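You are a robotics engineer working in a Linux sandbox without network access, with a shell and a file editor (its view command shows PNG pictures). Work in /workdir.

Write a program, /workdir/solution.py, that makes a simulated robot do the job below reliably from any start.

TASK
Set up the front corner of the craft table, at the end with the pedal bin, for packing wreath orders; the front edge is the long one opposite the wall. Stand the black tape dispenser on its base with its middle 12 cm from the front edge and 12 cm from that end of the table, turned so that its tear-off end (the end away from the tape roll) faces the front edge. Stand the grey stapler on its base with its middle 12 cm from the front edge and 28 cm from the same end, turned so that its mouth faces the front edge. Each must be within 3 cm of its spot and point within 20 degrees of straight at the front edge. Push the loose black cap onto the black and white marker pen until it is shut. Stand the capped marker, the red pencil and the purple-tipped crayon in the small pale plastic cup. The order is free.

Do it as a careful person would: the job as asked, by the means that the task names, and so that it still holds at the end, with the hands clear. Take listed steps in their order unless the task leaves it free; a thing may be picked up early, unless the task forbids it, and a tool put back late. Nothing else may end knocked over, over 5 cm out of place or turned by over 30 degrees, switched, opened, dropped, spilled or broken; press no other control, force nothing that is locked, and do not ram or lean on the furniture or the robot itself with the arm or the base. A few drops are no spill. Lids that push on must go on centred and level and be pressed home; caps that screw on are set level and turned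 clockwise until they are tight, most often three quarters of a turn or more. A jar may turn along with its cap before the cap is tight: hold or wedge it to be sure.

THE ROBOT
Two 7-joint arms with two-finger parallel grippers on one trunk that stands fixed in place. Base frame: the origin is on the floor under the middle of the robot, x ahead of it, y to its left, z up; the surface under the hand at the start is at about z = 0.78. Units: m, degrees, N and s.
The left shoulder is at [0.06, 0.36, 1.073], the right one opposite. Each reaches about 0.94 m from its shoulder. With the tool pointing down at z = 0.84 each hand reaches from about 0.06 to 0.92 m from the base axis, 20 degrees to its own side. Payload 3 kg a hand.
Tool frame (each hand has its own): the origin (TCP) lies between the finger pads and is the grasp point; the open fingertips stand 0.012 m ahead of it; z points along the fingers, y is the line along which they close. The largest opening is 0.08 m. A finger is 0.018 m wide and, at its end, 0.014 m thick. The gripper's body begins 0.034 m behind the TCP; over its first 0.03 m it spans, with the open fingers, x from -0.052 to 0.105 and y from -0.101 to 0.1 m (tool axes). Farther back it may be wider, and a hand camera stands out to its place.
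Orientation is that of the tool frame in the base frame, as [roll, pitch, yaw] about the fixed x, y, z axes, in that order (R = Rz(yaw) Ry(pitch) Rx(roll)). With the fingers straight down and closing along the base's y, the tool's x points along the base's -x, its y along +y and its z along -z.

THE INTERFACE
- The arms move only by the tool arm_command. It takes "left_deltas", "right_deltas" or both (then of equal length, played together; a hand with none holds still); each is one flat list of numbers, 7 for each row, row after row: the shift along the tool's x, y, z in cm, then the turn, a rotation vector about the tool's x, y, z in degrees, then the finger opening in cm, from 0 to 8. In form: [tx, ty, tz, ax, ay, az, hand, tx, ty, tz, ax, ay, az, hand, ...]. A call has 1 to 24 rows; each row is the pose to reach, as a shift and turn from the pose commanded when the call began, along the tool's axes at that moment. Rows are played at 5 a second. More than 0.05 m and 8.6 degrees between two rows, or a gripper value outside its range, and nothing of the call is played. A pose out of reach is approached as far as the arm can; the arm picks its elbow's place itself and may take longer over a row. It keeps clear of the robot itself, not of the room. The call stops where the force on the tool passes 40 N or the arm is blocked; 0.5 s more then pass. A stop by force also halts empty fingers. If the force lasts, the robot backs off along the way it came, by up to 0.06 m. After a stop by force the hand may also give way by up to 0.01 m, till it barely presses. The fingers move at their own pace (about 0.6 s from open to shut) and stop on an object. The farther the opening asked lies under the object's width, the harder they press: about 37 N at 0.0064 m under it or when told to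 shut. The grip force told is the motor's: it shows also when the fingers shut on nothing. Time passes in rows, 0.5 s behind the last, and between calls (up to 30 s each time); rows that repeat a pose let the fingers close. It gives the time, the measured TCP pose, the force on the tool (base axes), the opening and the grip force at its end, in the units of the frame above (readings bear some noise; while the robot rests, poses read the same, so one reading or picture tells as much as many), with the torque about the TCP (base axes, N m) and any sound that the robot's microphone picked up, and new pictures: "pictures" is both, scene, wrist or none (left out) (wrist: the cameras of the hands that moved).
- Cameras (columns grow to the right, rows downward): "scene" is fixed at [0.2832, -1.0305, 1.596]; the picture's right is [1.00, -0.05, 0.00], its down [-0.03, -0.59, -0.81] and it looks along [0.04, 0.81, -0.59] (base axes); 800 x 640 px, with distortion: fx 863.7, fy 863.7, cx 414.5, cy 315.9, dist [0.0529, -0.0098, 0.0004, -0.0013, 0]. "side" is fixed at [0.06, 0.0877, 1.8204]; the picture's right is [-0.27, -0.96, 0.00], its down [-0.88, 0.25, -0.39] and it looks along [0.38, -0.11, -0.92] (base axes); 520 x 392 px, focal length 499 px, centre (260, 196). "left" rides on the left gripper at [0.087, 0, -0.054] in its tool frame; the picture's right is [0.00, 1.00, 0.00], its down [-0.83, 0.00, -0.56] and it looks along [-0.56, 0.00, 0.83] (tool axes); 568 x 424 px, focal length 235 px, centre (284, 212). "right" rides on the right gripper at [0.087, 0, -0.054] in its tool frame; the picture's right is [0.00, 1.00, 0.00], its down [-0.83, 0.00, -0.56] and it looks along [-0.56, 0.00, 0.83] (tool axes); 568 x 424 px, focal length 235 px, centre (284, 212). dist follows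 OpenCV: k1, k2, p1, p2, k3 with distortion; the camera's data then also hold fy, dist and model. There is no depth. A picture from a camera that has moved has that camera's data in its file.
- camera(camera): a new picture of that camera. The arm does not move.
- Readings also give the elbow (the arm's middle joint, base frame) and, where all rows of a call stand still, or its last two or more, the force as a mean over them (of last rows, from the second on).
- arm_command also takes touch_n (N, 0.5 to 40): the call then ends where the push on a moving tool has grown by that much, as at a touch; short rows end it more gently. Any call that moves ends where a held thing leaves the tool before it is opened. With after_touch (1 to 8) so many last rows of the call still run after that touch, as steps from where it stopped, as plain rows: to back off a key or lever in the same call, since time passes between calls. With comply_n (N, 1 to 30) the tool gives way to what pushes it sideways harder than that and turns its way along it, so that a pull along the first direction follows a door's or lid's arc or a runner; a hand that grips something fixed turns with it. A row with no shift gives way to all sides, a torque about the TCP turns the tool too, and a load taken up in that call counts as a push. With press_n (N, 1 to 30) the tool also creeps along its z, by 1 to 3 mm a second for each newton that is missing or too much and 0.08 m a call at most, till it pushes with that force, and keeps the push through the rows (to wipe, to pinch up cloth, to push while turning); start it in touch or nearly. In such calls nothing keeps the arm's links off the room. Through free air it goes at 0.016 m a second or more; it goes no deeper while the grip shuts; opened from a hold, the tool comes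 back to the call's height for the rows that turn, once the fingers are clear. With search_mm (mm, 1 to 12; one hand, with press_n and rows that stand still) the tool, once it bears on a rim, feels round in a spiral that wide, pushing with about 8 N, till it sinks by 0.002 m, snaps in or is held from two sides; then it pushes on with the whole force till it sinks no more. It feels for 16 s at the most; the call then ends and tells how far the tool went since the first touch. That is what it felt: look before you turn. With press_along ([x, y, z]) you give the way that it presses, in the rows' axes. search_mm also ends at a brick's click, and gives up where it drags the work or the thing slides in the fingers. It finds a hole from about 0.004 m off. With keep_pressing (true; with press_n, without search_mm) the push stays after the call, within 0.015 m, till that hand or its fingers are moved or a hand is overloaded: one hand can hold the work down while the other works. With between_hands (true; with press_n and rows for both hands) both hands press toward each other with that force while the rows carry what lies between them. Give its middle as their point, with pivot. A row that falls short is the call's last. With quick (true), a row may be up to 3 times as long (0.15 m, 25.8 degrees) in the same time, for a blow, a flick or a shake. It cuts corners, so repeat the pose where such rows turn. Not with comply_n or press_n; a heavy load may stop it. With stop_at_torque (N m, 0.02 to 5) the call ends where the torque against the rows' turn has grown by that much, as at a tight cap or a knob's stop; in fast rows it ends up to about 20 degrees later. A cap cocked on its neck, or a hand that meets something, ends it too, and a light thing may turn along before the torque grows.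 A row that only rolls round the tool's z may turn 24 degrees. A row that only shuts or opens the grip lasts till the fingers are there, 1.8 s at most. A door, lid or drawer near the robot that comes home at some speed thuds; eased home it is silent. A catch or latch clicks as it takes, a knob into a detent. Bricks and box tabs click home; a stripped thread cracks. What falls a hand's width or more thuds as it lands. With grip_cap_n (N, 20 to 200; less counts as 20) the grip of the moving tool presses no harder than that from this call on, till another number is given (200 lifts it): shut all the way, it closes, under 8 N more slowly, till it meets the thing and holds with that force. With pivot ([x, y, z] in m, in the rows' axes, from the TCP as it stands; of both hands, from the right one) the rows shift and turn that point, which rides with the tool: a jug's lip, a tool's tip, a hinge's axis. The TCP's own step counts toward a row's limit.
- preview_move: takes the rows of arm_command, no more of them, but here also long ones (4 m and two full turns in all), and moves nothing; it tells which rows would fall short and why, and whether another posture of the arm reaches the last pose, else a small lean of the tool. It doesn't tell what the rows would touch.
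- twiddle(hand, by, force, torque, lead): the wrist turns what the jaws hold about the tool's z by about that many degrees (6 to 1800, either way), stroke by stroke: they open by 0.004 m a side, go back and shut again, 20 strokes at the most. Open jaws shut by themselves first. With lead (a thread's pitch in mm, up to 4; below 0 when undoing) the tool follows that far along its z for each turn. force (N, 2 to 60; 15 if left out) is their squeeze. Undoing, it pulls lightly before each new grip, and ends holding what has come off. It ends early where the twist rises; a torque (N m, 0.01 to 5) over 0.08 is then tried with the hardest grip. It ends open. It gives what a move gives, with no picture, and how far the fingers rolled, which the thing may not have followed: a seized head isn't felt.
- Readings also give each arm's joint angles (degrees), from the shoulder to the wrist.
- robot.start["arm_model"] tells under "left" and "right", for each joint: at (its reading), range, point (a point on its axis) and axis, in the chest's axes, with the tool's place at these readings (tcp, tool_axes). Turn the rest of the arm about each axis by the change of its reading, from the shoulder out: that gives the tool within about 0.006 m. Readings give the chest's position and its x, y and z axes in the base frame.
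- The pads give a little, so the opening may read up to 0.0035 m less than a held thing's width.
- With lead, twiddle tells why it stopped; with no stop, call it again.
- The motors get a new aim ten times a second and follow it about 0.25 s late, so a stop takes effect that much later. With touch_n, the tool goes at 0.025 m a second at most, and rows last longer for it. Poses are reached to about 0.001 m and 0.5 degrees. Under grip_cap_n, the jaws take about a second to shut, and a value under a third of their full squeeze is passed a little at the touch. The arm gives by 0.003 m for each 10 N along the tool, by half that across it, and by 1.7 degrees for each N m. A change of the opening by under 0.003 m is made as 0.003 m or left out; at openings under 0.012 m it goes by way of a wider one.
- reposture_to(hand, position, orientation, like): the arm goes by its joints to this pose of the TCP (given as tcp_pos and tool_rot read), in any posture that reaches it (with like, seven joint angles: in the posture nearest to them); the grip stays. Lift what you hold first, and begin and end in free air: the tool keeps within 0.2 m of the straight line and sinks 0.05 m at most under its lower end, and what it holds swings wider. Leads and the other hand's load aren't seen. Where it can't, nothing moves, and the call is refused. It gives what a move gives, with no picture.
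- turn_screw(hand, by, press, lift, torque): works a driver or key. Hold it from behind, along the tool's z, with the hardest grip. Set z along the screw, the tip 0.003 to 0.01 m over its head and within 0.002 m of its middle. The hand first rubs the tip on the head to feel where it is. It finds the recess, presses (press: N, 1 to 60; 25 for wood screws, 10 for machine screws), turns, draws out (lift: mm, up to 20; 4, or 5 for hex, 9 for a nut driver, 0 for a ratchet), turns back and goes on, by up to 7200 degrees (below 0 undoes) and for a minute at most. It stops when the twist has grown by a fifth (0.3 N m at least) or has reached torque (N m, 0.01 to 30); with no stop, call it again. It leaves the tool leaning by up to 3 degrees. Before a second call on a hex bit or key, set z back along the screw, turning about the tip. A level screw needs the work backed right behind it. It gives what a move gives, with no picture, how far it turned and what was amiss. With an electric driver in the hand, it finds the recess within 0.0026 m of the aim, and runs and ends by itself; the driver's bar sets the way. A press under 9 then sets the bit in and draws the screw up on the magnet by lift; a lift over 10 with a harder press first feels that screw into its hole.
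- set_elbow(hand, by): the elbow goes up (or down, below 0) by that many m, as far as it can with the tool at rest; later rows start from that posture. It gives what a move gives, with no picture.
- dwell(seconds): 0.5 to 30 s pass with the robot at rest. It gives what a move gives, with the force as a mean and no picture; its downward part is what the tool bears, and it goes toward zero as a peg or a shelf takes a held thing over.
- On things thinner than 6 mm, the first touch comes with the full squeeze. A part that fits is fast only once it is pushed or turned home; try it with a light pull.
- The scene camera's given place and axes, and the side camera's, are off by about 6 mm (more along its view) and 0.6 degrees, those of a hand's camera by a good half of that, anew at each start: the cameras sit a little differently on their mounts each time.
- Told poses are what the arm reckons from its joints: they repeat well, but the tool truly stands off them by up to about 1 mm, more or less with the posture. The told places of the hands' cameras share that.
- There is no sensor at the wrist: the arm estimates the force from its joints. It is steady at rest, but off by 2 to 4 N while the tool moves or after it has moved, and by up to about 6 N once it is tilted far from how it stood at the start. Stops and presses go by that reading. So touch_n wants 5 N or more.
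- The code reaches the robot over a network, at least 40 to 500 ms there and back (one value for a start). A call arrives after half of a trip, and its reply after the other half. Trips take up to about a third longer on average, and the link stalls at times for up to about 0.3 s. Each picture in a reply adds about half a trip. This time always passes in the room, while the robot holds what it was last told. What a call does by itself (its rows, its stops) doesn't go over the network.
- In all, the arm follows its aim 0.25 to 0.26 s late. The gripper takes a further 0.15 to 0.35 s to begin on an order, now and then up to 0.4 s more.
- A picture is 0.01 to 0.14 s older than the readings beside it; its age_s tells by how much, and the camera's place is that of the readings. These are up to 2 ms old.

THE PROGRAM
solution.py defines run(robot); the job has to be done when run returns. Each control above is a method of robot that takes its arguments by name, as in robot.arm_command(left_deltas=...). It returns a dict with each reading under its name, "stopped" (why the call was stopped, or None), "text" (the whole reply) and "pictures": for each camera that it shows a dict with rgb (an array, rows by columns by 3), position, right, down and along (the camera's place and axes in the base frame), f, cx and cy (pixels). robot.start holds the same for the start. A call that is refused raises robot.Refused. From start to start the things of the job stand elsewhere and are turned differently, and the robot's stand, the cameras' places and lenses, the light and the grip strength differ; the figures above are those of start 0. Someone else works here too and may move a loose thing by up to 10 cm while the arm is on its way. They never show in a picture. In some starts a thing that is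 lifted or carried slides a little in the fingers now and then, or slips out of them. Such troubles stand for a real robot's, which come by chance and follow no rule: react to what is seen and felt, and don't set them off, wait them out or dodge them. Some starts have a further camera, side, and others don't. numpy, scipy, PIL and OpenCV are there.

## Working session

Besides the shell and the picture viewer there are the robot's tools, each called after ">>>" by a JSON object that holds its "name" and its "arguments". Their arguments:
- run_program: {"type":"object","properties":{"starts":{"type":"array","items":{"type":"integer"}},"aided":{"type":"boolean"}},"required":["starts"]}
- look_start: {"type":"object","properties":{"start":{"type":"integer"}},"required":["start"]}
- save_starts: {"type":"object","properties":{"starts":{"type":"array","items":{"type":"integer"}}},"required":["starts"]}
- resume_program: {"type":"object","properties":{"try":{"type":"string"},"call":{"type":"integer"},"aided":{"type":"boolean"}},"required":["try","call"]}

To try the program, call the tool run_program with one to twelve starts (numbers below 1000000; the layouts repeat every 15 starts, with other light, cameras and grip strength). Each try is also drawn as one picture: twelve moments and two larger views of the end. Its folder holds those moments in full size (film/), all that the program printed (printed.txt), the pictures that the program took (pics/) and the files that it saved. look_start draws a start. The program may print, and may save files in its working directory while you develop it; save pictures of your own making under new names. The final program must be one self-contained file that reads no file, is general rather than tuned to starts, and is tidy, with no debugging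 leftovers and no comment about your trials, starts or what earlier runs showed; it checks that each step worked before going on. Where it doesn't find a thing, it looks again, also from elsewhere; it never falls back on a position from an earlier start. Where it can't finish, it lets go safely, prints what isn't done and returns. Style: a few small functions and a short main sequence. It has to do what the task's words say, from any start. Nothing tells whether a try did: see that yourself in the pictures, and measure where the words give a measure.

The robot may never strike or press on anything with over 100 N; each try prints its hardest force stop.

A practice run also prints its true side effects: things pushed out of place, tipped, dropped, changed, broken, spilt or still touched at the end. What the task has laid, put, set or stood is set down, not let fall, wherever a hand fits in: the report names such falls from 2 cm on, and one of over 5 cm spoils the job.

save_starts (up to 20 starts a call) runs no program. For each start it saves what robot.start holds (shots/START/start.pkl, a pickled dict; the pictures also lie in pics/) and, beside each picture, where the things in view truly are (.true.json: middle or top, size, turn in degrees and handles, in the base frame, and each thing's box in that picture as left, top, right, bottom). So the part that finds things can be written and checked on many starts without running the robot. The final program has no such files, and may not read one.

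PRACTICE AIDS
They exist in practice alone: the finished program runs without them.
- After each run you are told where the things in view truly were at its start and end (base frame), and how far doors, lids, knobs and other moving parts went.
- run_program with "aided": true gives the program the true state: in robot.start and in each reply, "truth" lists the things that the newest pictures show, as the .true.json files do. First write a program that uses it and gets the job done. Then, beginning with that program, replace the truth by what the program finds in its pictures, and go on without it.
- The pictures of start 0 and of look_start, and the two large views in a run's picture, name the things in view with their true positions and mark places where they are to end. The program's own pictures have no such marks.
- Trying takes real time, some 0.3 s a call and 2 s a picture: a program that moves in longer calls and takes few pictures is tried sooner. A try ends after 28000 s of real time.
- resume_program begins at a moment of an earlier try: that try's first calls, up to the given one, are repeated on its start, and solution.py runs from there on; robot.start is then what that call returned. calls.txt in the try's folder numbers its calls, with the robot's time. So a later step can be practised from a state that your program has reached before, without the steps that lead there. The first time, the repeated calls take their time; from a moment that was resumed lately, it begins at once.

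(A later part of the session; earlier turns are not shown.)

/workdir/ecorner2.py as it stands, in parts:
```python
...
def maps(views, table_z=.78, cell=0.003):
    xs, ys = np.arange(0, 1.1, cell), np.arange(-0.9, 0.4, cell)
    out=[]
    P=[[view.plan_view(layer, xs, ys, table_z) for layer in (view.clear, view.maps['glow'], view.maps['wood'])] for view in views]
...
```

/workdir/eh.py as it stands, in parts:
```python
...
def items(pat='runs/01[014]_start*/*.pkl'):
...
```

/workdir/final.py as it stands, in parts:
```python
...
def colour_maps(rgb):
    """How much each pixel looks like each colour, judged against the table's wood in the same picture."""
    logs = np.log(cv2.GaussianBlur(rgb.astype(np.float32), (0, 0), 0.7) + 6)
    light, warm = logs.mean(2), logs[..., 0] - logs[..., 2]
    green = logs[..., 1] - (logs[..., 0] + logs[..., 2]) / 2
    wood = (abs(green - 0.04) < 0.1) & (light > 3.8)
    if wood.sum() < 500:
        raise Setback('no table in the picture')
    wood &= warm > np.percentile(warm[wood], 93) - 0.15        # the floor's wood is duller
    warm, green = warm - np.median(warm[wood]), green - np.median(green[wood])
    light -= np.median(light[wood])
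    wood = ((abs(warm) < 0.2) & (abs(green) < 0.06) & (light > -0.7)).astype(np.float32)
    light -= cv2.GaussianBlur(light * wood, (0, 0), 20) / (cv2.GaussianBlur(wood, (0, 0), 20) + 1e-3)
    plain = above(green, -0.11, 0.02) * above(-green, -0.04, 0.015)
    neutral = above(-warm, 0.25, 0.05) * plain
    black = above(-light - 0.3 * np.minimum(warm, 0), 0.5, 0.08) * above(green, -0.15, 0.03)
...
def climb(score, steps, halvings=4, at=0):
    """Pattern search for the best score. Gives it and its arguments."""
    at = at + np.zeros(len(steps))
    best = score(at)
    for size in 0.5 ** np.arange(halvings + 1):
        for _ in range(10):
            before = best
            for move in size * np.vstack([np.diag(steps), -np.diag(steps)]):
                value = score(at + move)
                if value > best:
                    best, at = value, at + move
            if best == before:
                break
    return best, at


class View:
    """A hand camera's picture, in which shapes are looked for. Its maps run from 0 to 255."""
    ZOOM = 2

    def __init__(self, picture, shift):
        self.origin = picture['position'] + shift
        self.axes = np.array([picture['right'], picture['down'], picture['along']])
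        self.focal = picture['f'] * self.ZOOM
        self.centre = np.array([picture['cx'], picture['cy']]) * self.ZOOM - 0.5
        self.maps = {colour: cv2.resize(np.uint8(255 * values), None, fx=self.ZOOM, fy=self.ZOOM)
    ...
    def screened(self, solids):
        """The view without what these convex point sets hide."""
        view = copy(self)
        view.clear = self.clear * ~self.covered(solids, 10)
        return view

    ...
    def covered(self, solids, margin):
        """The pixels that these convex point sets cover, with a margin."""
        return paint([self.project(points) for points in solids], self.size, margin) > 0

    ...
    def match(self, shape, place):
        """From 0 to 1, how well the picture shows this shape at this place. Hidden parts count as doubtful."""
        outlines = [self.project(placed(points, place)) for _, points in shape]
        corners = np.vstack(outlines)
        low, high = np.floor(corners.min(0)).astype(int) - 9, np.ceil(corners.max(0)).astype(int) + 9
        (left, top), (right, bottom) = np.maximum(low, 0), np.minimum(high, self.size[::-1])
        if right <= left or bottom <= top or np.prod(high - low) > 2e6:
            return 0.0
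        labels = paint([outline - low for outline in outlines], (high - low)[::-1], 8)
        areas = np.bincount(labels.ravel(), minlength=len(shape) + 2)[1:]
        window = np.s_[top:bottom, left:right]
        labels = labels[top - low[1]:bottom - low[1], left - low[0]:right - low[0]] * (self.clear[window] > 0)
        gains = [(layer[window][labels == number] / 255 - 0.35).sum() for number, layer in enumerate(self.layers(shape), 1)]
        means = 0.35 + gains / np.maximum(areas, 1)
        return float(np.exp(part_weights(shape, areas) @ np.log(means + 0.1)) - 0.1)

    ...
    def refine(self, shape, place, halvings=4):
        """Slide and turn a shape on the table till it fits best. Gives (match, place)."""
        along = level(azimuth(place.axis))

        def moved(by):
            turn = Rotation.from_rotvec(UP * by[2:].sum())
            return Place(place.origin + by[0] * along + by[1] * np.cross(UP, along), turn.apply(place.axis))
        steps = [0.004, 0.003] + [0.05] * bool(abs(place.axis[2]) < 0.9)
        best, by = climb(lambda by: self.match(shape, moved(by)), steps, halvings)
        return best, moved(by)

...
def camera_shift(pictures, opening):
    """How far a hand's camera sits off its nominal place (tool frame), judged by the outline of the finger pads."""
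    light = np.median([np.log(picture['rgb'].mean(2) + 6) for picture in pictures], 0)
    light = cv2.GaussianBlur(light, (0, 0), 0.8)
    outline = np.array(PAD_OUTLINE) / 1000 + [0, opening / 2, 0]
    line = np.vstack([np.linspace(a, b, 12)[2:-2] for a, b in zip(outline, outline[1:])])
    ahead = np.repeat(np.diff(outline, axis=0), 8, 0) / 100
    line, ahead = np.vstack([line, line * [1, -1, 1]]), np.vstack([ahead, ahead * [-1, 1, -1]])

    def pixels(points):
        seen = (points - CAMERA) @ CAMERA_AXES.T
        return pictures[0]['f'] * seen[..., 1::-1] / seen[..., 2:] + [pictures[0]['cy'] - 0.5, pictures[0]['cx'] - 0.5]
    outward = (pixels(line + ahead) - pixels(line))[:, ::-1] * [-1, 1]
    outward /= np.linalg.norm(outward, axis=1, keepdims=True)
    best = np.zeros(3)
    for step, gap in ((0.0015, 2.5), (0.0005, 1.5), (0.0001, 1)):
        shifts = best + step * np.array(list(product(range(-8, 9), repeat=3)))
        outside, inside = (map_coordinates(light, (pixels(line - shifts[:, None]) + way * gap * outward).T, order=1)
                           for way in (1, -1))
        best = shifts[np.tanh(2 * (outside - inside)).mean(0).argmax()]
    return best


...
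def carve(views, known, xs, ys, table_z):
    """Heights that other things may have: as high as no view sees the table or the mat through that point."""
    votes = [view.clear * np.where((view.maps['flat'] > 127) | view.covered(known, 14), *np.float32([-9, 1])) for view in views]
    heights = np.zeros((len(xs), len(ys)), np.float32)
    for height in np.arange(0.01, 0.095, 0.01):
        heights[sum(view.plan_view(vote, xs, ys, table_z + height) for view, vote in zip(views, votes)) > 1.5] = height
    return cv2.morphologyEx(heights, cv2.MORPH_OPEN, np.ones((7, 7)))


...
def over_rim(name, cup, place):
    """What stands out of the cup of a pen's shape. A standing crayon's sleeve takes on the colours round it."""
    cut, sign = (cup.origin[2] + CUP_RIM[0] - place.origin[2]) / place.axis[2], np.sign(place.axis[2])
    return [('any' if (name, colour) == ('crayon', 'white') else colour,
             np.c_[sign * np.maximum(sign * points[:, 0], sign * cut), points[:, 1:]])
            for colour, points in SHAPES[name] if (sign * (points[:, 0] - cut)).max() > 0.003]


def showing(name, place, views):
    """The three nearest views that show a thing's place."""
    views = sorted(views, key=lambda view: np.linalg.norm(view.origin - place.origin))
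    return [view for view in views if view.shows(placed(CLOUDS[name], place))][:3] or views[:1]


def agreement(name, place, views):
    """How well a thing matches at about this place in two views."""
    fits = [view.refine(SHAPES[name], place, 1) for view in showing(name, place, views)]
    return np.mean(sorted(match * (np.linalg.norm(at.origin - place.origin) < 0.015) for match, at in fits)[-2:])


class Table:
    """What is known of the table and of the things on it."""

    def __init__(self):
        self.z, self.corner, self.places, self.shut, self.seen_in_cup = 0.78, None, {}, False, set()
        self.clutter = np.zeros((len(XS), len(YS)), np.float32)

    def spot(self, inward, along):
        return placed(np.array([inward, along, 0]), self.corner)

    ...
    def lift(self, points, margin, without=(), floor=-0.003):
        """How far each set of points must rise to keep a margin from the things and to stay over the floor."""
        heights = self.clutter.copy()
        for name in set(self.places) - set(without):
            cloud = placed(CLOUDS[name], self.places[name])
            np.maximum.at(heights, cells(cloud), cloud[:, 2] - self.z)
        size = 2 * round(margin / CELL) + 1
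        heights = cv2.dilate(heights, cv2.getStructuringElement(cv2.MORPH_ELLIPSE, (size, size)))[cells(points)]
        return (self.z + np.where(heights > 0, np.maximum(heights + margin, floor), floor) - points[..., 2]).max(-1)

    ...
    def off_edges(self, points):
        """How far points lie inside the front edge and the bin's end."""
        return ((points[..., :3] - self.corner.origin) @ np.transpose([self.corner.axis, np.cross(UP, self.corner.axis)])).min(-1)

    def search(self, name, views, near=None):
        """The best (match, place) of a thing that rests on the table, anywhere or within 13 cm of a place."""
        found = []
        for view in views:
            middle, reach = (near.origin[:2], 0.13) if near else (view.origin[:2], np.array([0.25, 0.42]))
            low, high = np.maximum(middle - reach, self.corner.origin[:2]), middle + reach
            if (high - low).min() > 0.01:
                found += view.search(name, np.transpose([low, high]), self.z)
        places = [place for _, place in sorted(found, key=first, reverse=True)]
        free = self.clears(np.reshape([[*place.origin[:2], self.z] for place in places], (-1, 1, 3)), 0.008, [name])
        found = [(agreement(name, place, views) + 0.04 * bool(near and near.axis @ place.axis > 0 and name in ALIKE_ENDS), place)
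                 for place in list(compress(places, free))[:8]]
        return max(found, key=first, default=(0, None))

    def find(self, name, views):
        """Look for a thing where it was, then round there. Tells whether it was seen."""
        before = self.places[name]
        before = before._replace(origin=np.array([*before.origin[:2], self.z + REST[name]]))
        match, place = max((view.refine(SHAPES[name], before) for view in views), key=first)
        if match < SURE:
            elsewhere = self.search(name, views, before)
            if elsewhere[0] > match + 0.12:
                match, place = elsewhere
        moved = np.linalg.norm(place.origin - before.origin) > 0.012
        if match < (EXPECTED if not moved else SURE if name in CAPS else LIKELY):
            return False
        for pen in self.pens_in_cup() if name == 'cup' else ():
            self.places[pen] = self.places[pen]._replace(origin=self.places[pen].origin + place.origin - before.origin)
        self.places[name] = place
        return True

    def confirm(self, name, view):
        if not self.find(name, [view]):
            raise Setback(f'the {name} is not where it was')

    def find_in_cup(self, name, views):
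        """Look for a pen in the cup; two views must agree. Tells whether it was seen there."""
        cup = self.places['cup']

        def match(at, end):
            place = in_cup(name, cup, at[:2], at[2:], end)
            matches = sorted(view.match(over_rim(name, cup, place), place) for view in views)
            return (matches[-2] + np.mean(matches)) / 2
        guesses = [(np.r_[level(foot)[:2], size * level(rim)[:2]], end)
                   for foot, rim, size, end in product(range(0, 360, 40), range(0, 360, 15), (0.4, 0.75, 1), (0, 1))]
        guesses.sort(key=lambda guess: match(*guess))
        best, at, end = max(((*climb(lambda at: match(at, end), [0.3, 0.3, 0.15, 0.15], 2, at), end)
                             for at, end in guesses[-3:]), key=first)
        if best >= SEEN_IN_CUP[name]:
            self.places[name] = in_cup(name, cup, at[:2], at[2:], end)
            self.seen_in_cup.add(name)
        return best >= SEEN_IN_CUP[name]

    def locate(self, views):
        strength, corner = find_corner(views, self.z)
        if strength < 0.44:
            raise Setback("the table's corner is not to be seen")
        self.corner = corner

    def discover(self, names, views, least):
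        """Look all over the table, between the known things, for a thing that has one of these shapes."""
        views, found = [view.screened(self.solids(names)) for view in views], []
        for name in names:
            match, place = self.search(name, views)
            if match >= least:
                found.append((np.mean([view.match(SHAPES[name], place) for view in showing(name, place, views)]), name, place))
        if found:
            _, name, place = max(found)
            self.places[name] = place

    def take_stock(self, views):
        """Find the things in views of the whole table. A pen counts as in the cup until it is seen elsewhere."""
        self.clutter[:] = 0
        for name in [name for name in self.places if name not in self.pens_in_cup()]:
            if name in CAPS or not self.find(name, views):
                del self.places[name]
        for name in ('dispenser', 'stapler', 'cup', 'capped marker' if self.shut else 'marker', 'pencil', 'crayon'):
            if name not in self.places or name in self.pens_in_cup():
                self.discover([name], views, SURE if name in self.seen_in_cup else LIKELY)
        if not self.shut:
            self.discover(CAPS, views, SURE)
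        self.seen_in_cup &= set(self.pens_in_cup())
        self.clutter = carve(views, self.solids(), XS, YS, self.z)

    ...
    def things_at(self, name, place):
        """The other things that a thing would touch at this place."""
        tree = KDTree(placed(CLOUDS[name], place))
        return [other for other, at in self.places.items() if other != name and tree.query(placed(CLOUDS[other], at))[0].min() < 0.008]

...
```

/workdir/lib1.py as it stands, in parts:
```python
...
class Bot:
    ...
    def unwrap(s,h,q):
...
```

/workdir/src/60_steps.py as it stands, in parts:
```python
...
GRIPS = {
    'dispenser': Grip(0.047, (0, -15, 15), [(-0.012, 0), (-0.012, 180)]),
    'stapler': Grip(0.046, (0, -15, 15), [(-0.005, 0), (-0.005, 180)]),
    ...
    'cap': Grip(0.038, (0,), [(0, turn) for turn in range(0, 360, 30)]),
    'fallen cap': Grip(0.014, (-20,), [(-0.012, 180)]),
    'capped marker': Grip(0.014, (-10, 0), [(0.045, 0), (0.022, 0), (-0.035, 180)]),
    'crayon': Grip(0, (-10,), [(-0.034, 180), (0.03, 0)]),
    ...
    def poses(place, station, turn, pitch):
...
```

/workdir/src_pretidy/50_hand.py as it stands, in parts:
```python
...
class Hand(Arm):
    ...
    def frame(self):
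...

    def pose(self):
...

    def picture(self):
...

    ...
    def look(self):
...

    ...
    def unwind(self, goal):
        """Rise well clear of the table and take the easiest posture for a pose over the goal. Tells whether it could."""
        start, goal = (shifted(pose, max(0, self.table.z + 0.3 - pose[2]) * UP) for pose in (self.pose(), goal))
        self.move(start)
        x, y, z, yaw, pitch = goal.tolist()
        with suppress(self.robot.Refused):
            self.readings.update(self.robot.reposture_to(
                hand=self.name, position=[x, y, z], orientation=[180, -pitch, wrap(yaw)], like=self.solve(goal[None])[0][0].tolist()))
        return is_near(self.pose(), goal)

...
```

```bash
cd /workdir; cat > src/00_head.py <<'E'
"""Set up the craft table's corner: tape dispenser and stapler on their spots, three pens in the cup.

The program works in rounds. A round surveys the table with the hand cameras and does the jobs that are
still open. A step that fails its check raises a Setback, which ends the round. Units: m, degrees, N.
"""
from collections import namedtuple
from contextlib import suppress
from copy import copy
from itertools import compress, product
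from operator import itemgetter

import cv2
import numpy as np
from scipy.ndimage import map_coordinates, maximum_filter1d
from scipy.spatial import KDTree
from scipy.spatial.transform import Rotation

UP = np.array([0.0, 0.0, 1.0])
Place = namedtuple('Place', 'origin axis')      # where a shape is: its origin and its +x
first = itemgetter(0)


class Setback(Exception):
    """A step did not work; it may be tried again after a fresh look."""


class NoRoom(Setback):
    """No hand has room and reach for a step."""


def level(degrees):
    """Horizontal unit vector with this azimuth."""
    angle = np.radians(degrees)
    return np.stack([np.cos(angle), np.sin(angle), 0 * angle], -1)


def azimuth(vector):
    return np.degrees(np.arctan2(vector[1], vector[0]))


def wrap(degrees):
    return (degrees + 180) % 360 - 180


def distance(place, other):
    return np.linalg.norm(place.origin - other.origin)


def placed(points, place):
    """Points of a shape, moved to a place. The shape's y stays level."""
    x, y, z = place.axis + [1e-9, 0, 0]
    flat = np.hypot(x, y)
    axes = np.array([place.axis, [-y / flat, x / flat, 0], [-z * x / flat, -z * y / flat, flat]])
    return place.origin + points @ axes
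E
cat > src/10_shapes.py <<'E'


# ---------------------------------------------------------------- shapes
# A shape is a list of (colour, convex point set), listed from underneath to on top.
# Its +x is its front: the tear-off end, the mouth, the nib, the point, the cup's or the cap's opening.

def turned(*profile):
    """Solid of revolution about x, from (x, radius) pairs in mm."""
    a = np.linspace(0, 2 * np.pi, 24, endpoint=False)
    return np.vstack([np.c_[np.full_like(a, x), r * np.cos(a), r * np.sin(a)] for x, r in profile]) / 1000


def extruded(half_width, *outline):
    """Prism along y, from (x, z) pairs in mm."""
    return np.array([(x, side * half_width, z) for x, z in outline for side in (-1, 1)]) / 1000


def arc(x, z, radius, angles):
    return [(x + radius * np.cos(a), z + radius * np.sin(a)) for a in np.radians(angles)]


def filled(solids, spacing):
    """Points all over some convex point sets, about this far apart."""
    chords = [np.linspace(*solid[np.array(np.triu_indices(len(solid)))], 50) for solid in solids]
    points = np.vstack([chord.reshape(-1, 3) for chord in chords])
    return points[np.unique(np.rint(points / spacing) @ [1, 1e3, 1e6], return_index=True)[1]]


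SHAPES = {
    'dispenser': [
        ('black', extruded(28, (-75, 0), (-74, 26), (-64, 36), (-33, 50), (0, 37), (30, 32), (30, 0))),
        ('black', extruded(28, (30, 0), (30, 32), (75, 32), (75, 0))),
        ('black', extruded(28, (48, 32), (57, 55), (71, 55), (75, 48), (75, 32))),
        ('tape', extruded(9.5, *arc(-29, 42, 29.5, np.linspace(22.5, 157.5, 7)))),
        ('tape', extruded(9.5, (-25, 71.5), (66, 56)))],
    'stapler': [
        ('black', extruded(18.5, (-72, 0), (-72, 9), (72, 9), (72, 0))),
        ('grey', extruded(11, (29, 10), (63, 10))),
        ('any', extruded(10, (-40, 22), (66, 33), (66, 42), (-40, 30))),
        ('black', extruded(12, (-70, 9), (-70, 27), (-39, 29), (-39, 9))),
        ('grey', np.vstack([extruded(17, (-62, 27), (-62, 37), (0, 48), (56, 51), (58, 42)),
                            extruded(10, (-72, 26), (-72, 38), (-55, 45), (0, 55), (45, 57), (67, 53), (69, 43))]))],
    'marker': [
        ('black', turned((50, 1.6), (60, 1.6))),
        ('black', turned((30, 5.4), (50, 5.4))),
        ('white', turned((-60, 7.5), (-58, 9), (-37, 9))),
        ('black', turned((-37, 9), (-6.5, 9))),
        ('white', turned((-6.5, 9), (30, 9)))],
    'cap': [
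        ('black', turned((-21.5, 9), (22.5, 9))),
        ('gloss', turned((-21.5, 9)))],
    'pencil': [
        ('any', turned((73, 3.5), (86, 0.5))),
        ('pink', turned((-86, 3.4), (-77, 3.4))),
        ('metal', turned((-77, 3.7), (-63, 3.7))),
        ('red', turned((-63, 3.7), (73, 3.7)))],
    'crayon': [
        ('purple', turned((-46, 3.8), (-41, 3.8))),
        ('purple', turned((29, 3.7), (46, 1.6))),
        ('white', turned((-41, 4), (29, 4)))],
    'cup': [
        ('pale', turned((0, 23.5), (60, 27.8))),
        ('rim', turned((60, 27.8))),
        ('hollow', turned((60, 25)))],
}
SHAPES['capped marker'] = SHAPES['marker'][2:] + [('black', turned((30, 9), (75, 9)))]
SHAPES['fallen cap'] = [('gloss', turned((-22.5, 9), (22.5, 9)))]

CORNERS = {name: np.vstack([points for _, points in shape]) for name, shape in SHAPES.items()}
CLOUDS = {name: filled([points for _, points in shape], 0.003) for name, shape in SHAPES.items()}
ENDS = {name: (corners[:, 0].min(), corners[:, 0].max()) for name, corners in CORNERS.items()}
WIDTH = {name: 2 * corners[:, 1].max() for name, corners in CORNERS.items()}
OPENING = {name: min(0.08, width + 0.024) for name, width in WIDTH.items()}

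PENS = ('capped marker', 'crayon', 'pencil')
CAPS = ('cap', 'fallen cap')
UPRIGHT = dict(cup=UP, cap=-UP)
# Heights over the table of a resting shape's origin, and of what shows of it from above.
REST = {name: width / 2 for name, width in WIDTH.items()} | dict(dispenser=0, stapler=0, cap=0.0225, cup=0)
TOP = REST | dict(dispenser=0.055, stapler=0.045, cap=0.04, cup=0.06)


def resting(name, x, y, heading, table_z):
    """The place of a thing that rests on the table."""
    return Place(np.array([x, y, table_z + REST[name]]), UPRIGHT.get(name, level(heading)))


# The hand, in the tool frame: its camera's nominal place and axes, and its body, camera and wrist as solids.
CAMERA = np.array([0.0866, 0, -0.0537])
CAMERA_AXES = np.array([[0, 1, 0], [-0.8271, 0, -0.562], [-0.562, 0, 0.8271]])
BODY = [extruded(102, (x, z), (x + 11, z))
        for x, z in ((-22, -34), (0, -34), (11, -34), (-33, -60), (22, -60), (-33, -100), (22, -100))]
BODY += [extruded(20, (-52, -39), (-52, -80), (-30, -39)),
         extruded(28, (70, -38), (105, -38), (105, -78), (30, -50)),
         turned((-220, 50), (-100, 47))[:, ::-1]]
BODY_POINTS = filled(BODY, 0.012)
# What the camera sees of the hand: the body's edge, and a finger's black pad (mm, y from the pad's face).
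PALM = extruded(100, (18, -34), (18, -50))
PAD_OUTLINE = [(8.1, 0.9, 10.5), (8.1, 9.9, 10.5), (8.1, 10, -3.6), (-11.4, 10, -3.6), (-11.4, 2, -3.6)]


def fingers(opening):
    """The two fingers in the tool frame."""
    profiles = ([(0, 12), (14, 12), (15, -6), (0, -6)], [(9, -6), (17, -6), (27, -30), (27, -45), (4, -45)])
    return [np.array([(x, side * (500 * opening + y), z) for x in (-9, 9) for y, z in profile]) / 1000
            for profile in profiles for side in (-1, 1)]


def tip_depth(pitch):
    """How far the fingertips stand below the TCP when they are tipped from the vertical."""
    return 0.0125 * np.cos(np.radians(pitch)) + 0.009 * abs(np.sin(np.radians(pitch)))
E
cat > src/20_vision.py <<'E'


# ---------------------------------------------------------------- seeing

SURE, LIKELY, EXPECTED = 0.75, 0.62, 0.5      # matches; the last will do where a thing is expected


def above(value, edge, softness):
    """A soft step from 0 to 1."""
    return 0.5 + 0.5 * np.tanh((value - edge) / (2 * softness))


def blurred(values, sigma):
    return cv2.GaussianBlur(values, (0, 0), sigma)


def against_wood(rgb):
    """How much lighter, warmer and greener each pixel is than the table's wood, on a log scale."""
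    logs = np.log(blurred(rgb.astype(np.float32), 0.7) + 6)
    light, warm = logs.mean(2), logs[..., 0] - logs[..., 2]
    green = logs[..., 1] - (logs[..., 0] + logs[..., 2]) / 2
    wood = (abs(green - 0.04) < 0.1) & (light > 3.8)
    if wood.sum() < 500:
        raise Setback('no table in the picture')
    wood &= warm > np.percentile(warm[wood], 93) - 0.15        # the floor's wood is duller
    light, warm, green = (values - np.median(values[wood]) for values in (light, warm, green))
    wood = np.float32((abs(warm) < 0.2) & (abs(green) < 0.06) & (light > -0.7))
    shading = blurred(light * wood, 20) / (blurred(wood, 20) + 1e-3)
    return light - shading, warm, green


def colour_maps(rgb):
    """From 0 to 1, how much each pixel looks like each colour."""
    light, warm, green = against_wood(rgb)
    plain = above(green, -0.11, 0.02) * above(-green, -0.04, 0.015)
    neutral = above(-warm, 0.25, 0.05) * plain
    black = above(-light - 0.3 * np.minimum(warm, 0), 0.5, 0.08) * above(green, -0.15, 0.03)
    wood = above(warm, -0.17, 0.05) * above(-abs(green), -0.05, 0.012) * (1 - black)
    mat = plain * above(-warm, 0, 0.05) * (cv2.erode(light, np.ones((5, 5))) < 0.15)
    return dict(
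        black=black,
        wood=wood,
        flat=np.maximum(wood, mat),
        glow=np.clip(0.7 + warm / 2 + light / 4, 0, 1),
        gloss=np.maximum(black, above(-warm, 0.3, 0.05) * plain * above(-light, 0.15, 0.05)),
        void=above(-light, 1.9, 0.1),
        white=neutral * above(light, -0.05, 0.08),
        grey=above(-warm, 0.42, 0.05) * plain * (1 - black / 2),
        metal=above(-warm, 0.15, 0.05) * above(green, -0.13, 0.02),
        tape=above(green, 0.04, 0.012) * above(warm, -0.4, 0.05) * (1 - black),
        red=above(-green, 0.14, 0.035) * above(warm, 0, 0.06) * above(-light, 0.1, 0.07),
        pink=above(-green, 0.06, 0.02) * above(warm, -0.3, 0.06) * above(light, -0.3, 0.07),
        purple=above(-green, 0.1, 0.025) * above(-warm, 0.18, 0.05),
        pale=above(-warm, 0.12, 0.04) * plain * above(light, -0.55, 0.08),
        rim=neutral * above(light - blurred(light, 3), 0.04, 0.04),
        hollow=neutral * above(-light, -0.1, 0.08))


def grown(values, radius):
    return cv2.dilate(values, cv2.getStructuringElement(cv2.MORPH_ELLIPSE, (2 * radius + 1,) * 2))


def paint(outlines, size, margin):
    """Label picture: 1, 2, ... for the convex outlines in order, and the next number for a margin round them."""
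    labels = np.zeros(size, np.uint8)
    for number, outline in enumerate(outlines, 1):
        cv2.fillConvexPoly(labels, cv2.convexHull(np.round(outline * 16).astype(np.int32)), number, shift=4)
    labels[(labels == 0) & (grown(labels, margin) > 0)] = len(outlines) + 1
    return labels


def areas_and_weights(shape, labels):
    """Of a painted shape's parts and margin. Small parts weigh more than their area; the margin weighs a third."""
    areas = np.bincount(labels.ravel(), minlength=len(shape) + 2)[1:]
    weights = np.sqrt(areas[:-1]) * [colour != 'any' for colour, _ in shape]
    return areas, np.append(weights / (weights.sum() + 1e-9) * 2 / 3, 1 / 3)


def climb(score, steps, halvings=4, at=0):
    """Pattern search for the best score. Gives it and its arguments."""
    at = at + np.zeros(len(steps))
    best = score(at)
    for size in 0.5 ** np.arange(halvings + 1):
        for _ in range(10):
            before = best
            for move in size * np.vstack([np.diag(steps), -np.diag(steps)]):
                value = score(at + move)
                if value > best:
                    best, at = value, at + move
            if best == before:
                break
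    return best, at


class View:
    """A hand camera's picture, in which shapes are looked for. Its maps run from 0 to 255."""
    ZOOM = 2

    def __init__(self, picture, shift):
        self.origin = picture['position'] + shift
        self.axes = np.array([picture['right'], picture['down'], picture['along']])
        self.focal = picture['f'] * self.ZOOM
        self.centre = np.array([picture['cx'], picture['cy']]) * self.ZOOM - 0.5
        self.maps = {colour: cv2.resize(np.uint8(255 * values), None, fx=self.ZOOM, fy=self.ZOOM)
                     for colour, values in colour_maps(picture['rgb']).items()}
        self.size = self.maps['wood'].shape
        self.shades = blurred(np.sqrt(picture['rgb'], dtype=np.float32), 0.6)
        self.clear = np.full(self.size, 255, np.uint8)

    def project(self, points):
        seen = (points - self.origin) @ self.axes.T
        return self.centre + self.focal * seen[..., :2] / np.maximum(seen[..., 2:], 0.01)

    def covered(self, solids, margin):
        """The pixels that these convex point sets cover, with a margin."""
        return paint([self.project(points) for points in solids], self.size, margin) > 0

    def screened(self, solids):
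        """The view without what these convex point sets hide."""
        view = copy(self)
        view.clear = self.clear * ~self.covered(solids, 10)
        return view

    def shows(self, points):
        """Whether nearly all of these points are in sight."""
        return map_coordinates(self.clear, self.project(points)[:, ::-1].T, order=0).mean() > 230

    def plan_view(self, layer, xs, ys, z):
        """A map, from 0 to 1, as it would look from above if all lay at height z; rows are x, columns y."""
        pixels = self.project(np.stack(np.broadcast_arrays(xs[:, None], ys, z), -1)).astype(np.float32)
        return cv2.remap(layer, pixels[..., 0], pixels[..., 1], cv2.INTER_LINEAR) / np.float32(255)

    def layers(self, shape):
        """The map that each part of a shape should light up, and last that of its margin."""
        own = tuple(sorted({colour for colour, _ in shape} - {'any', 'metal'}))
        if own not in self.maps:
            self.maps[own] = self.maps['wood'] // 2 + ~np.max([self.maps[colour] for colour in own], 0) // 2
        return [self.maps.get(colour, self.clear) for colour, _ in shape] + [self.maps[own]]

    def match(self, shape, place):
        """From 0 to 1, how well the picture shows this shape at this place. Hidden parts count as doubtful."""
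        doubtful, outlines = 0.35, [self.project(placed(points, place)) for _, points in shape]
        corners = np.vstack(outlines)
        low, high = np.floor(corners.min(0)).astype(int) - 9, np.ceil(corners.max(0)).astype(int) + 9
        (left, top), (right, bottom) = np.maximum(low, 0), np.minimum(high, self.size[::-1])
        if right <= left or bottom <= top or np.prod(high - low) > 2e6:
            return 0.0
        labels = paint([outline - low for outline in outlines], (high - low)[::-1], 8)
        areas, weights = areas_and_weights(shape, labels)
        window = np.s_[top:bottom, left:right]
        labels = labels[top - low[1]:bottom - low[1], left - low[0]:right - low[0]] * (self.clear[window] > 0)
        gains = [(layer[window][labels == number] / 255 - doubtful).sum()
                 for number, layer in enumerate(self.layers(shape), 1)]
        means = doubtful + gains / np.maximum(areas, 1)
        return float(np.exp(weights @ np.log(means + 0.1)) - 0.1)

    def outline(self, shape, place):
        """Spots on the edges that a shape shows at a place, and the picture's direction across the edge at each."""
        def depth(points):
            return np.linalg.norm(placed(points, place) - self.origin, axis=1).min()
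        hidden, edges = np.uint8(self.clear == 0), []
        for points in sorted((points for _, points in shape), key=depth):
            pixels = np.float32(self.project(placed(points, place)))
            ring = points[cv2.convexHull(pixels, returnPoints=False).ravel()]
            for a, b in zip(ring, np.roll(ring, 1, 0)):
                count = int(np.sqrt(np.linalg.norm(b - a) / 0.001)) + 1
                spots = a + np.outer(np.arange(0.5, count), b - a) / count
                seen = self.project(placed(np.vstack([a, b, spots]), place))
                free = map_coordinates(hidden, seen[2:, ::-1].T, order=0, cval=1) == 0
                across = (seen[1] - seen[0])[::-1] * [1, -1]
                edges += [(*spot, *across / np.linalg.norm(across)) for spot in spots[free]]
            hidden |= self.covered([placed(points, place)], 0)
        return np.split(np.reshape(edges, (-1, 5)), [3], 1)

    def contrast(self, outline, place, reach):
        """From 0 to 1, how much the picture changes within some pixels across an outline at this place."""
        spots, across = outline
        if not len(spots):
            return 0.0
        sides = self.project(placed(spots, place)) + [reach * across, -reach * across]
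        shades = cv2.remap(self.shades, np.float32((sides + 0.5) / self.ZOOM - 0.5), None, cv2.INTER_LINEAR)
        steps = np.linalg.norm(shades[1] - shades[0], axis=1)
        return float(np.mean(steps / (steps + 1.5)))

    def refine(self, shape, place, halvings=4):
        """Slide and turn a shape on the table till it fits best. Gives (match, place)."""
        along = level(azimuth(place.axis))

        def moved(by):
            turn = Rotation.from_rotvec(UP * by[2:].sum())
            return Place(place.origin + by[0] * along + by[1] * np.cross(UP, along), turn.apply(place.axis))
        steps = [0.004, 0.003, 0.05] if abs(place.axis[2]) < 0.9 else [0.004, 0.003]
        best, by = climb(lambda by: self.match(shape, moved(by)), steps, halvings)
        return best, moved(by)

    def search(self, name, low, high, table_z, cell=0.002):
        """A thing's few best resting places between two (x, y) corners, as (match, place)."""
        shape, reach = SHAPES[name], int((abs(CORNERS[name]).max() + 0.012) / cell)
        xs, ys = (np.arange(a - reach * cell, b + reach * cell, cell) for a, b in zip(low, high))
        plans = [self.plan_view(layer & self.clear, xs, ys, table_z + TOP[name]) for layer in self.layers(shape)]
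        headings = [0] if name in UPRIGHT else np.arange(0, 360, 5 if name == 'pencil' else 10)
        votes = [template_votes(plans, name, heading, reach, cell) for heading in headings]
        best, turn, found = np.max(votes, 0), np.argmax(votes, 0), []
        for _ in range(6):
            i, j = np.unravel_index(best.argmax(), best.shape)
            for flip in (0,) if name in UPRIGHT else (0, 180):
                guess = resting(name, xs[i + reach], ys[j + reach], headings[turn[i, j]] + flip, table_z)
                found.append(self.refine(shape, guess, 2))
            cv2.circle(best, (int(j), int(i)), 20, -9, -1)      # strike this peak out
        return found


def template_votes(plans, name, heading, reach, cell):
    """The log of how well a thing with this heading fits at each cell of the plan views of its layers."""
    place = resting(name, 0, 0, heading, 0)
    outlines = [placed(points, place)[:, 1::-1] / cell + reach for _, points in SHAPES[name]]
    labels, votes = paint(outlines, (2 * reach + 1,) * 2, 3), 0
    for number, (plan, area, weight) in enumerate(zip(plans, *areas_and_weights(SHAPES[name], labels)), 1):
        if weight:
            means = cv2.matchTemplate(plan, np.float32((labels == number) / area), cv2.TM_CCORR)
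            votes = votes + weight * np.log(0.1 + means.clip(0))
    return votes


def camera_shift(pictures, opening):
    """How far a hand's camera sits off its nominal place (tool frame), judged by the outline of the finger pads."""
    light = blurred(np.median([np.log(picture['rgb'].mean(2) + 6) for picture in pictures], 0), 0.8)
    outline = np.array(PAD_OUTLINE) / 1000 + [0, opening / 2, 0]
    line = np.vstack([np.linspace(a, b, 12)[2:-2] for a, b in zip(outline, outline[1:])])
    ahead = np.repeat(np.diff(outline, axis=0), 8, 0) / 100
    line, ahead = np.vstack([line, line * [1, -1, 1]]), np.vstack([ahead, ahead * [-1, 1, -1]])

    def pixels(points):
        seen, lens = (points - CAMERA) @ CAMERA_AXES.T, pictures[0]
        return lens['f'] * seen[..., 1::-1] / seen[..., 2:] + [lens['cy'] - 0.5, lens['cx'] - 0.5]
    outward = (pixels(line + ahead) - pixels(line))[:, ::-1] * [-1, 1]
    outward /= np.linalg.norm(outward, axis=1, keepdims=True)
    best = np.zeros(3)
    for step, gap in ((0.0015, 2.5), (0.0005, 1.5), (0.0001, 1)):
        shifts = best + step * np.array(list(product(range(-8, 9), repeat=3)))
        edge = pixels(line - shifts[:, None])
        outside, inside = (map_coordinates(light, (edge + way * gap * outward).T, order=1) for way in (1, -1))
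        best = shifts[np.tanh(2 * (outside - inside)).mean(0).argmax()]
    return best


def find_corner(views, table_z, cell=0.003):
    """The table's front corner at the bin's end (the right one, facing the wall); its axis points to the wall."""
    xs, ys = np.arange(0, 1.1, cell), np.arange(-0.9, 0.4, cell)
    rises, seen = 0, 0.5        # the steps up to bright wood along x and along y, summed over the views
    for view in views:
        mask, glow, wood = (view.plan_view(layer, xs, ys, table_z)
                            for layer in (view.clear, view.maps['glow'], view.maps['wood']))
        mask = cv2.erode(mask, np.ones((5, 5)))
        rises += mask * [np.tanh(20 * np.gradient(glow, axis=k)) * (1 + np.roll(wood, -2, k)) / 2 for k in (0, 1)]
        seen += mask

    def edge(axis, heading, cells):
        """The mean rise on a ray from each cell."""
        ray = np.zeros((2 * cells + 1,) * 2, np.float32)
        cv2.line(ray, (cells, cells), np.rint(cells + cells * level(heading)[1::-1]).astype(int), 1)
        return cv2.filter2D(rises[axis] / seen, -1, ray / ray.sum(), borderType=cv2.BORDER_CONSTANT).clip(0)
    found = []
    for heading in np.arange(-20.0, 21):
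        strength = (edge(0, heading + 90, 120) ** 2 * edge(1, heading, 120) * edge(1, heading, 40)) ** 0.25
        i, j = np.unravel_index(strength.argmax(), strength.shape)
        found.append((strength[i, j], xs[i], ys[j], heading))
    strength, x, y, heading = max(found)
    if strength < 0.44:
        raise Setback("the table's corner is not to be seen")
    return Place(np.array([x, y, table_z]), level(heading))


def carve(views, known, xs, ys, table_z):
    """Heights that other things may have: as high as no view sees the table or the mat through that point."""
    bare = [(view.maps['flat'] > 127) | view.covered(known, 14) for view in views]
    votes = [view.clear * np.where(pixels, np.float32(-9), np.float32(1)) for view, pixels in zip(views, bare)]
    heights = np.zeros((len(xs), len(ys)), np.float32)
    for height in np.arange(0.01, 0.095, 0.01):
        taken = sum(view.plan_view(vote, xs, ys, table_z + height) for view, vote in zip(views, votes)) > 1.5
        heights[taken] = height
    return cv2.morphologyEx(heights, cv2.MORPH_OPEN, np.ones((7, 7)))
E
cat > src/30_reach.py <<'E'


# ---------------------------------------------------------------- reaching
# A pose is (x, y, z, yaw, pitch). At pitch 0 the fingers point down and the camera stands on the
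# side that yaw points to; a positive pitch tips the fingers toward that side.

def tool_axes(poses):
    """Rotation matrices of poses: their columns are the tool's x, y and z."""
    yaw, pitch = np.moveaxis(np.radians(np.asarray(poses, float)[..., 3:]), -1, 0)
    c, s, cp, sp = np.cos(yaw), np.sin(yaw), np.cos(pitch), np.sin(pitch)
    axes = [cp * c, cp * s, sp], [s, -c, 0 * c], [sp * c, sp * s, -cp]
    return np.stack([np.stack(axis, -1) for axis in axes], -1)


def pose_with(point, target, yaw, pitch):
    """The pose that brings a point of the tool frame to a target."""
    return np.array([*(target - tool_axes([0, 0, 0, yaw, pitch]) @ point), yaw, pitch])


def pose_holding(point, axis, target, direction, yaw):
    """The pose with this yaw that brings a point and an axis of the tool frame to a target and a direction."""
    pitch = np.arctan2(direction[2], direction @ level(yaw)) + np.arctan2(axis[2], axis[0])
    return pose_with(point, target, yaw, wrap(np.degrees(pitch)))


def view_pose(target, yaw, tilt, far):
    """The pose from which the camera looks at a target from so far, tilted from the vertical toward yaw."""
    return pose_with(CAMERA + far * CAMERA_AXES[2], target, yaw, tilt + 34.2)


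def shifted(pose, by):
    return pose + [*by, 0, 0]


def is_near(pose, other):
    return np.linalg.norm(pose[:3] - other[:3]) < 0.03 and abs(wrap(pose[3:] - other[3:])).max() < 8


def steps_along(way):
    """Poses along a way that lie no farther apart than the arm's rows may."""
    way = np.array(way)
    way[:, 3] = np.unwrap(way[:, 3], period=360)
    strides = np.diff(way, axis=0)
    lengths = np.maximum(np.linalg.norm(strides[:, :3], axis=1) / 0.035, np.linalg.norm(strides[:, 3:], axis=1) / 7)
    gone = np.cumsum([0, *lengths + 1e-9])
    at = np.linspace(0, gone[-1], int(np.ceil(gone[-1])) + 1)[1:]
    return np.stack([np.interp(at, gone, values) for values in way.T], 1)


class Arm:
    """An arm's kinematics."""

    def __init__(self, start, name):
        model, chest = start['arm_model'][name], np.array(start['chest position'])
        self.side = 1 if name == 'left' else -1
        self.at, self.axes = np.array(model['at']), np.array(model['axis'])
        self.points, self.tcp = chest + model['point'], chest + model['tcp']
        self.tool = np.transpose(model['tool_axes'])
        self.low, self.high = np.transpose(model['range'])

    def forward(self, joints):
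        """Tool positions, tool axes and Jacobians for rows of joint angles."""
        turn, shift, axes, points = np.eye(3)[None].repeat(len(joints), 0), 0, [], []
        for axis, point, angle in zip(self.axes, self.points, np.radians(joints - self.at).T):
            axes.append(turn @ axis)
            points.append(turn @ point + shift)
            turn = turn @ Rotation.from_rotvec(np.outer(angle, axis)).as_matrix()
            shift = points[-1] - turn @ point
        tcp, axes = turn @ self.tcp + shift, np.stack(axes, 1)
        jacobian = np.concatenate([np.cross(axes, tcp[:, None] - np.stack(points, 1)), 0.3 * axes], 2)
        return tcp, turn @ self.tool, jacobian.transpose(0, 2, 1)

    def polar(self, poses):
        """Poses as (radius, bearing, z, roll, pitch) about the shoulder, the roll within the wrist's range."""
        x, y = (poses[..., :2] - self.points[0, :2]).T
        bearing = np.degrees(np.arctan2(y, x))
        middle = 180 - self.side * np.maximum(45 - abs(poses[..., 4]), 0)
        roll = middle + wrap(poses[..., 3] - bearing - middle)
        return np.stack([np.hypot(x, y), bearing, poses[..., 2], roll, poses[..., 4]], -1)

    def sweep(self, start, end):
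        """Poses along the way that swings round the shoulder from one pose to another."""
        radius, bearing, z, roll, pitch = np.linspace(self.polar(start), self.polar(end), 30).T
        return np.c_[self.points[0, :2] + radius[:, None] * level(bearing)[..., :2], z, bearing + roll, pitch]

    def nudge(self, joints, aims):
        """One damped step toward some poses that also eases the joints off their limits. Gives it and the miss."""
        tcp, axes, jacobian = self.forward(joints)
        twist = Rotation.from_matrix(tool_axes(aims) @ axes.transpose(0, 2, 1)).as_rotvec()
        error = np.hstack([aims[:, :3] - tcp, 0.3 * twist])
        ease = -0.3 * ((2 * joints - self.low - self.high) / (self.high - self.low)) ** 7
        ease[:, 2] -= 0.002 * joints[:, 2]
        transposed, rest = jacobian.transpose(0, 2, 1), error[..., None] - jacobian @ ease[..., None]
        pull = transposed @ np.linalg.solve(jacobian @ transposed + 1e-4 * np.eye(6), rest)
        change = np.degrees(ease + pull[..., 0])
        return change / np.maximum(1, abs(change).max(1, keepdims=True) / 12), np.linalg.norm(error, axis=1)

    def solve(self, poses):
        """Joint angles for poses, and the degrees that they keep from the limits (negative: out of reach)."""
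        _, bearing, _, roll, _ = self.polar(poses).T
        joints = np.tile([0.0, 10, 0, 130, 0, 40, 0], (len(poses), 1))
        joints[:, 0], joints[:, 6] = -self.side * bearing, self.side * (roll - 180)
        for step in range(60):
            change, miss = self.nudge(joints, poses * [1, 1, 1, 1, min(1, step / 20)])
            joints = np.clip(joints + change, self.low, self.high)
        room = np.minimum(joints - self.low, self.high - joints)
        room[:, 3] = np.minimum(joints[:, 3] - 35, 3 * (self.high[3] - joints[:, 3]))
        return joints, np.where(miss < 0.003, room.min(1), -99)
E
cat > src/40_table.py <<'E'


# ---------------------------------------------------------------- the table

CELL = 0.002                                                            # the grid of the height map
XS, YS = np.arange(0, 1.2, CELL), np.arange(-0.9, 0.9, CELL)
SPOTS = dict(dispenser=(0.12, 0.12), stapler=(0.12, 0.28))              # from the front edge, from the bin's end
ALIKE_ENDS = ('stapler', 'fallen cap')                                  # as seen from above
SEEN_IN_CUP = {'capped marker': 0.43, 'crayon': 0.6, 'pencil': 0.3}     # the least matches
CUP_FLOOR, CUP_RIM = (0.003, 0.0205), (0.06, 0.025)                     # height and inner radius


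def cells(points):
    """Indices of points in the height map."""
    return tuple(np.rint((points[..., k] - axis[0]) / CELL).astype(int).clip(0, len(axis) - 1)
                 for k, axis in enumerate((XS, YS)))


def in_cup(name, cup, lean, end):
    """A pen on its end (0 or 1) in the cup; lean is its (x, y) at the floor and at the rim, 1 being at the wall."""
    low, high = (cup.origin + [*(at / max(1, np.hypot(*at)) * (radius - WIDTH[name] / 2)), height]
                 for at, (height, radius) in ((lean[:2], CUP_FLOOR), (lean[2:], CUP_RIM)))
    axis = (high - low) / np.linalg.norm(high - low) * (-1) ** end
    return Place(low - ENDS[name][end] * axis, axis)


def over_rim(name, cup, place):
    """What stands out of the cup of a pen's shape. A standing crayon's sleeve takes on the colours round it."""
    cut, sign = (cup.origin[2] + CUP_RIM[0] - place.origin[2]) / place.axis[2], np.sign(place.axis[2])
    return [('any' if (name, colour) == ('crayon', 'white') else colour,
             np.c_[sign * np.maximum(sign * points[:, 0], sign * cut), points[:, 1:]])
            for colour, points in SHAPES[name] if (sign * (points[:, 0] - cut)).max() > 0.003]


def showing(name, place, views):
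    """The three nearest views that show a thing's place."""
    views = sorted(views, key=lambda view: distance(view, place))
    return [view for view in views if view.shows(placed(CLOUDS[name], place))][:3] or views[:1]


def agreement(name, place, views):
    """How well a thing matches at about this place in two views."""
    fits = [view.refine(SHAPES[name], place, 1) for view in showing(name, place, views)]
    return np.mean(sorted(match if distance(at, place) < 0.015 else 0 for match, at in fits)[-2:])


class Table:
    """What is known of the table and of the things on it."""

    def __init__(self):
        self.z, self.corner = 0.78, None        # the height is a first guess until it is felt
        self.places, self.seen_in_cup, self.marker_shut = {}, set(), False
        self.clutter = np.zeros((len(XS), len(YS)), np.float32)

    def spot(self, inward, along):
        """The point so far from the front edge and from the bin's end."""
        return placed(np.array([inward, along, 0]), self.corner)

    def off_edges(self, points):
        """How far points lie inside the front edge and the bin's end."""
        ways = np.transpose([self.corner.axis, np.cross(UP, self.corner.axis)])
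        return ((points[..., :3] - self.corner.origin) @ ways).min(-1)

    def goal(self, name):
        return Place(self.spot(*SPOTS[name]), -self.corner.axis)

    def pens_in_cup(self):
        return [name for name in PENS if name in self.places and abs(self.places[name].axis[2]) > 0.5]

    def is_done(self, name):
        if name in SPOTS and name in self.places:
            place, goal = self.places[name], self.goal(name)
            return distance(place, goal) < 0.018 and place.axis @ goal.axis > np.cos(np.radians(12))
        return name in self.pens_in_cup()

    def solids(self, without=()):
        return [placed(points, place) for name, place in self.places.items() if name not in without
                for _, points in SHAPES[name]]

    def lift(self, points, margin, without=(), floor=-0.003):
        """How far each set of points must rise to keep a margin from the things and to stay over the floor."""
        heights = self.clutter.copy()
        for name in set(self.places) - set(without):
            cloud = placed(CLOUDS[name], self.places[name])
            np.maximum.at(heights, cells(cloud), cloud[:, 2] - self.z)
        heights = grown(heights, round(margin / CELL))[cells(points)]
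        return (self.z + np.where(heights > 0, np.maximum(heights + margin, floor), floor) - points[..., 2]).max(-1)

    def clears(self, points, margin, without=()):
        return self.lift(points, margin, without) < 0

    def things_at(self, name, place):
        """The other things that a thing would touch at this place."""
        tree = KDTree(placed(CLOUDS[name], place))
        return [other for other, at in self.places.items()
                if other != name and tree.query(placed(CLOUDS[other], at))[0].min() < 0.008]

    def free_places(self, name, headings):
        """Places in the table's front part, off the corner that is being set up, with room for a thing."""
        grid = product(np.arange(0.1, 0.35, 0.04), np.arange(0.2, 0.8, 0.05), headings)
        places = [resting(name, *self.spot(inward, along)[:2], heading, self.z)
                  for inward, along, heading in grid if inward > 0.3 or along > 0.38]
        free = self.clears(np.array([placed(CLOUDS[name][::5], place) for place in places]), 0.03, [name])
        return list(compress(places, free))

    def search(self, name, views, near=None):
        """The best (match, place) of a thing that rests on the table, anywhere or within 13 cm of a place."""
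        def score(place):
            same_way = near and name in ALIKE_ENDS and near.axis @ place.axis > 0
            return agreement(name, place, views) + (0.04 if same_way else 0)
        found = []
        for view in views:
            middle, reach = (near.origin[:2], 0.13) if near else (view.origin[:2], np.array([0.25, 0.42]))
            low, high = np.maximum(middle - reach, self.corner.origin[:2]), middle + reach
            if (high - low).min() > 0.01:
                found += view.search(name, low, high, self.z)
        places = [place for _, place in sorted(found, key=first, reverse=True)]
        feet = np.reshape([[*place.origin[:2], self.z] for place in places], (-1, 1, 3))
        places = list(compress(places, self.clears(feet, 0.008, [name])))[:8]
        return max(((score(place), place) for place in places), key=first, default=(0, None))

    def find(self, name, views):
        """Look for a thing where it was, then round there. Tells whether it was seen."""
        origin, axis = self.places[name]
        before = Place(np.array([*origin[:2], self.z + REST[name]]), axis)
        match, place = max((view.refine(SHAPES[name], before) for view in views), key=first)
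        if match < SURE:
            elsewhere = self.search(name, views, before)
            if elsewhere[0] > match + 0.12:
                match, place = elsewhere
        least = SURE if name in CAPS else LIKELY
        if match < (least if distance(place, before) > 0.012 else EXPECTED):
            return False
        self.places[name] = place
        if name == 'cup':
            for pen in self.pens_in_cup():
                origin, axis = self.places[pen]
                self.places[pen] = Place(origin + place.origin - before.origin, axis)
        return True

    def confirm(self, name, view):
        if not self.find(name, [view]):
            raise Setback(f'the {name} is not where it was')

    def find_in_cup(self, name, views):
        """Look for a pen in the cup; two views must agree. Tells whether it was seen there."""
        cup = self.places['cup']

        def match(lean, end):
            place = in_cup(name, cup, lean, end)
            matches = sorted(view.match(over_rim(name, cup, place), place) for view in views)
            return (matches[-2] + np.mean(matches)) / 2

        def refined(lean, end):
            best, lean = climb(lambda lean: match(lean, end), [0.3, 0.3, 0.15, 0.15], 2, lean)
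            return best, in_cup(name, cup, lean, end)
        grid = product(range(0, 360, 40), range(0, 360, 15), (0.4, 0.75, 1), (0, 1))
        guesses = [(np.r_[level(foot)[:2], size * level(rim)[:2]], end) for foot, rim, size, end in grid]
        guesses.sort(key=lambda guess: match(*guess))
        best, place = max((refined(*guess) for guess in guesses[-3:]), key=first)
        if best < SEEN_IN_CUP[name]:
            return False
        self.places[name] = place
        self.seen_in_cup.add(name)
        return True

    def discover(self, names, views, least):
        """Look all over the table, between the known things, for a thing that has one of these shapes."""
        views, found = [view.screened(self.solids(names)) for view in views], []
        for name in names:
            match, place = self.search(name, views)
            if match >= least:
                matches = [view.match(SHAPES[name], place) for view in showing(name, place, views)]
                found.append((np.mean(matches), name, place))
        if found:
            _, name, place = max(found)
            self.places[name] = place

    def take_stock(self, views):
        """Find the things in views of the whole table. A pen counts as in the cup until it is seen elsewhere."""
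        self.clutter[:] = 0
        for name in [name for name in self.places if name not in self.pens_in_cup()]:
            if name in CAPS or not self.find(name, views):
                del self.places[name]
        marker = 'capped marker' if self.marker_shut else 'marker'
        for name in ('dispenser', 'stapler', 'cup', marker, 'pencil', 'crayon'):
            if name not in self.places or name in self.pens_in_cup():
                self.discover([name], views, SURE if name in self.seen_in_cup else LIKELY)
        if not self.marker_shut:
            self.discover(CAPS, views, SURE)
        self.seen_in_cup &= set(self.pens_in_cup())
        self.clutter = carve(views, self.solids(), XS, YS, self.z)
E
```

```text
(no output)
```

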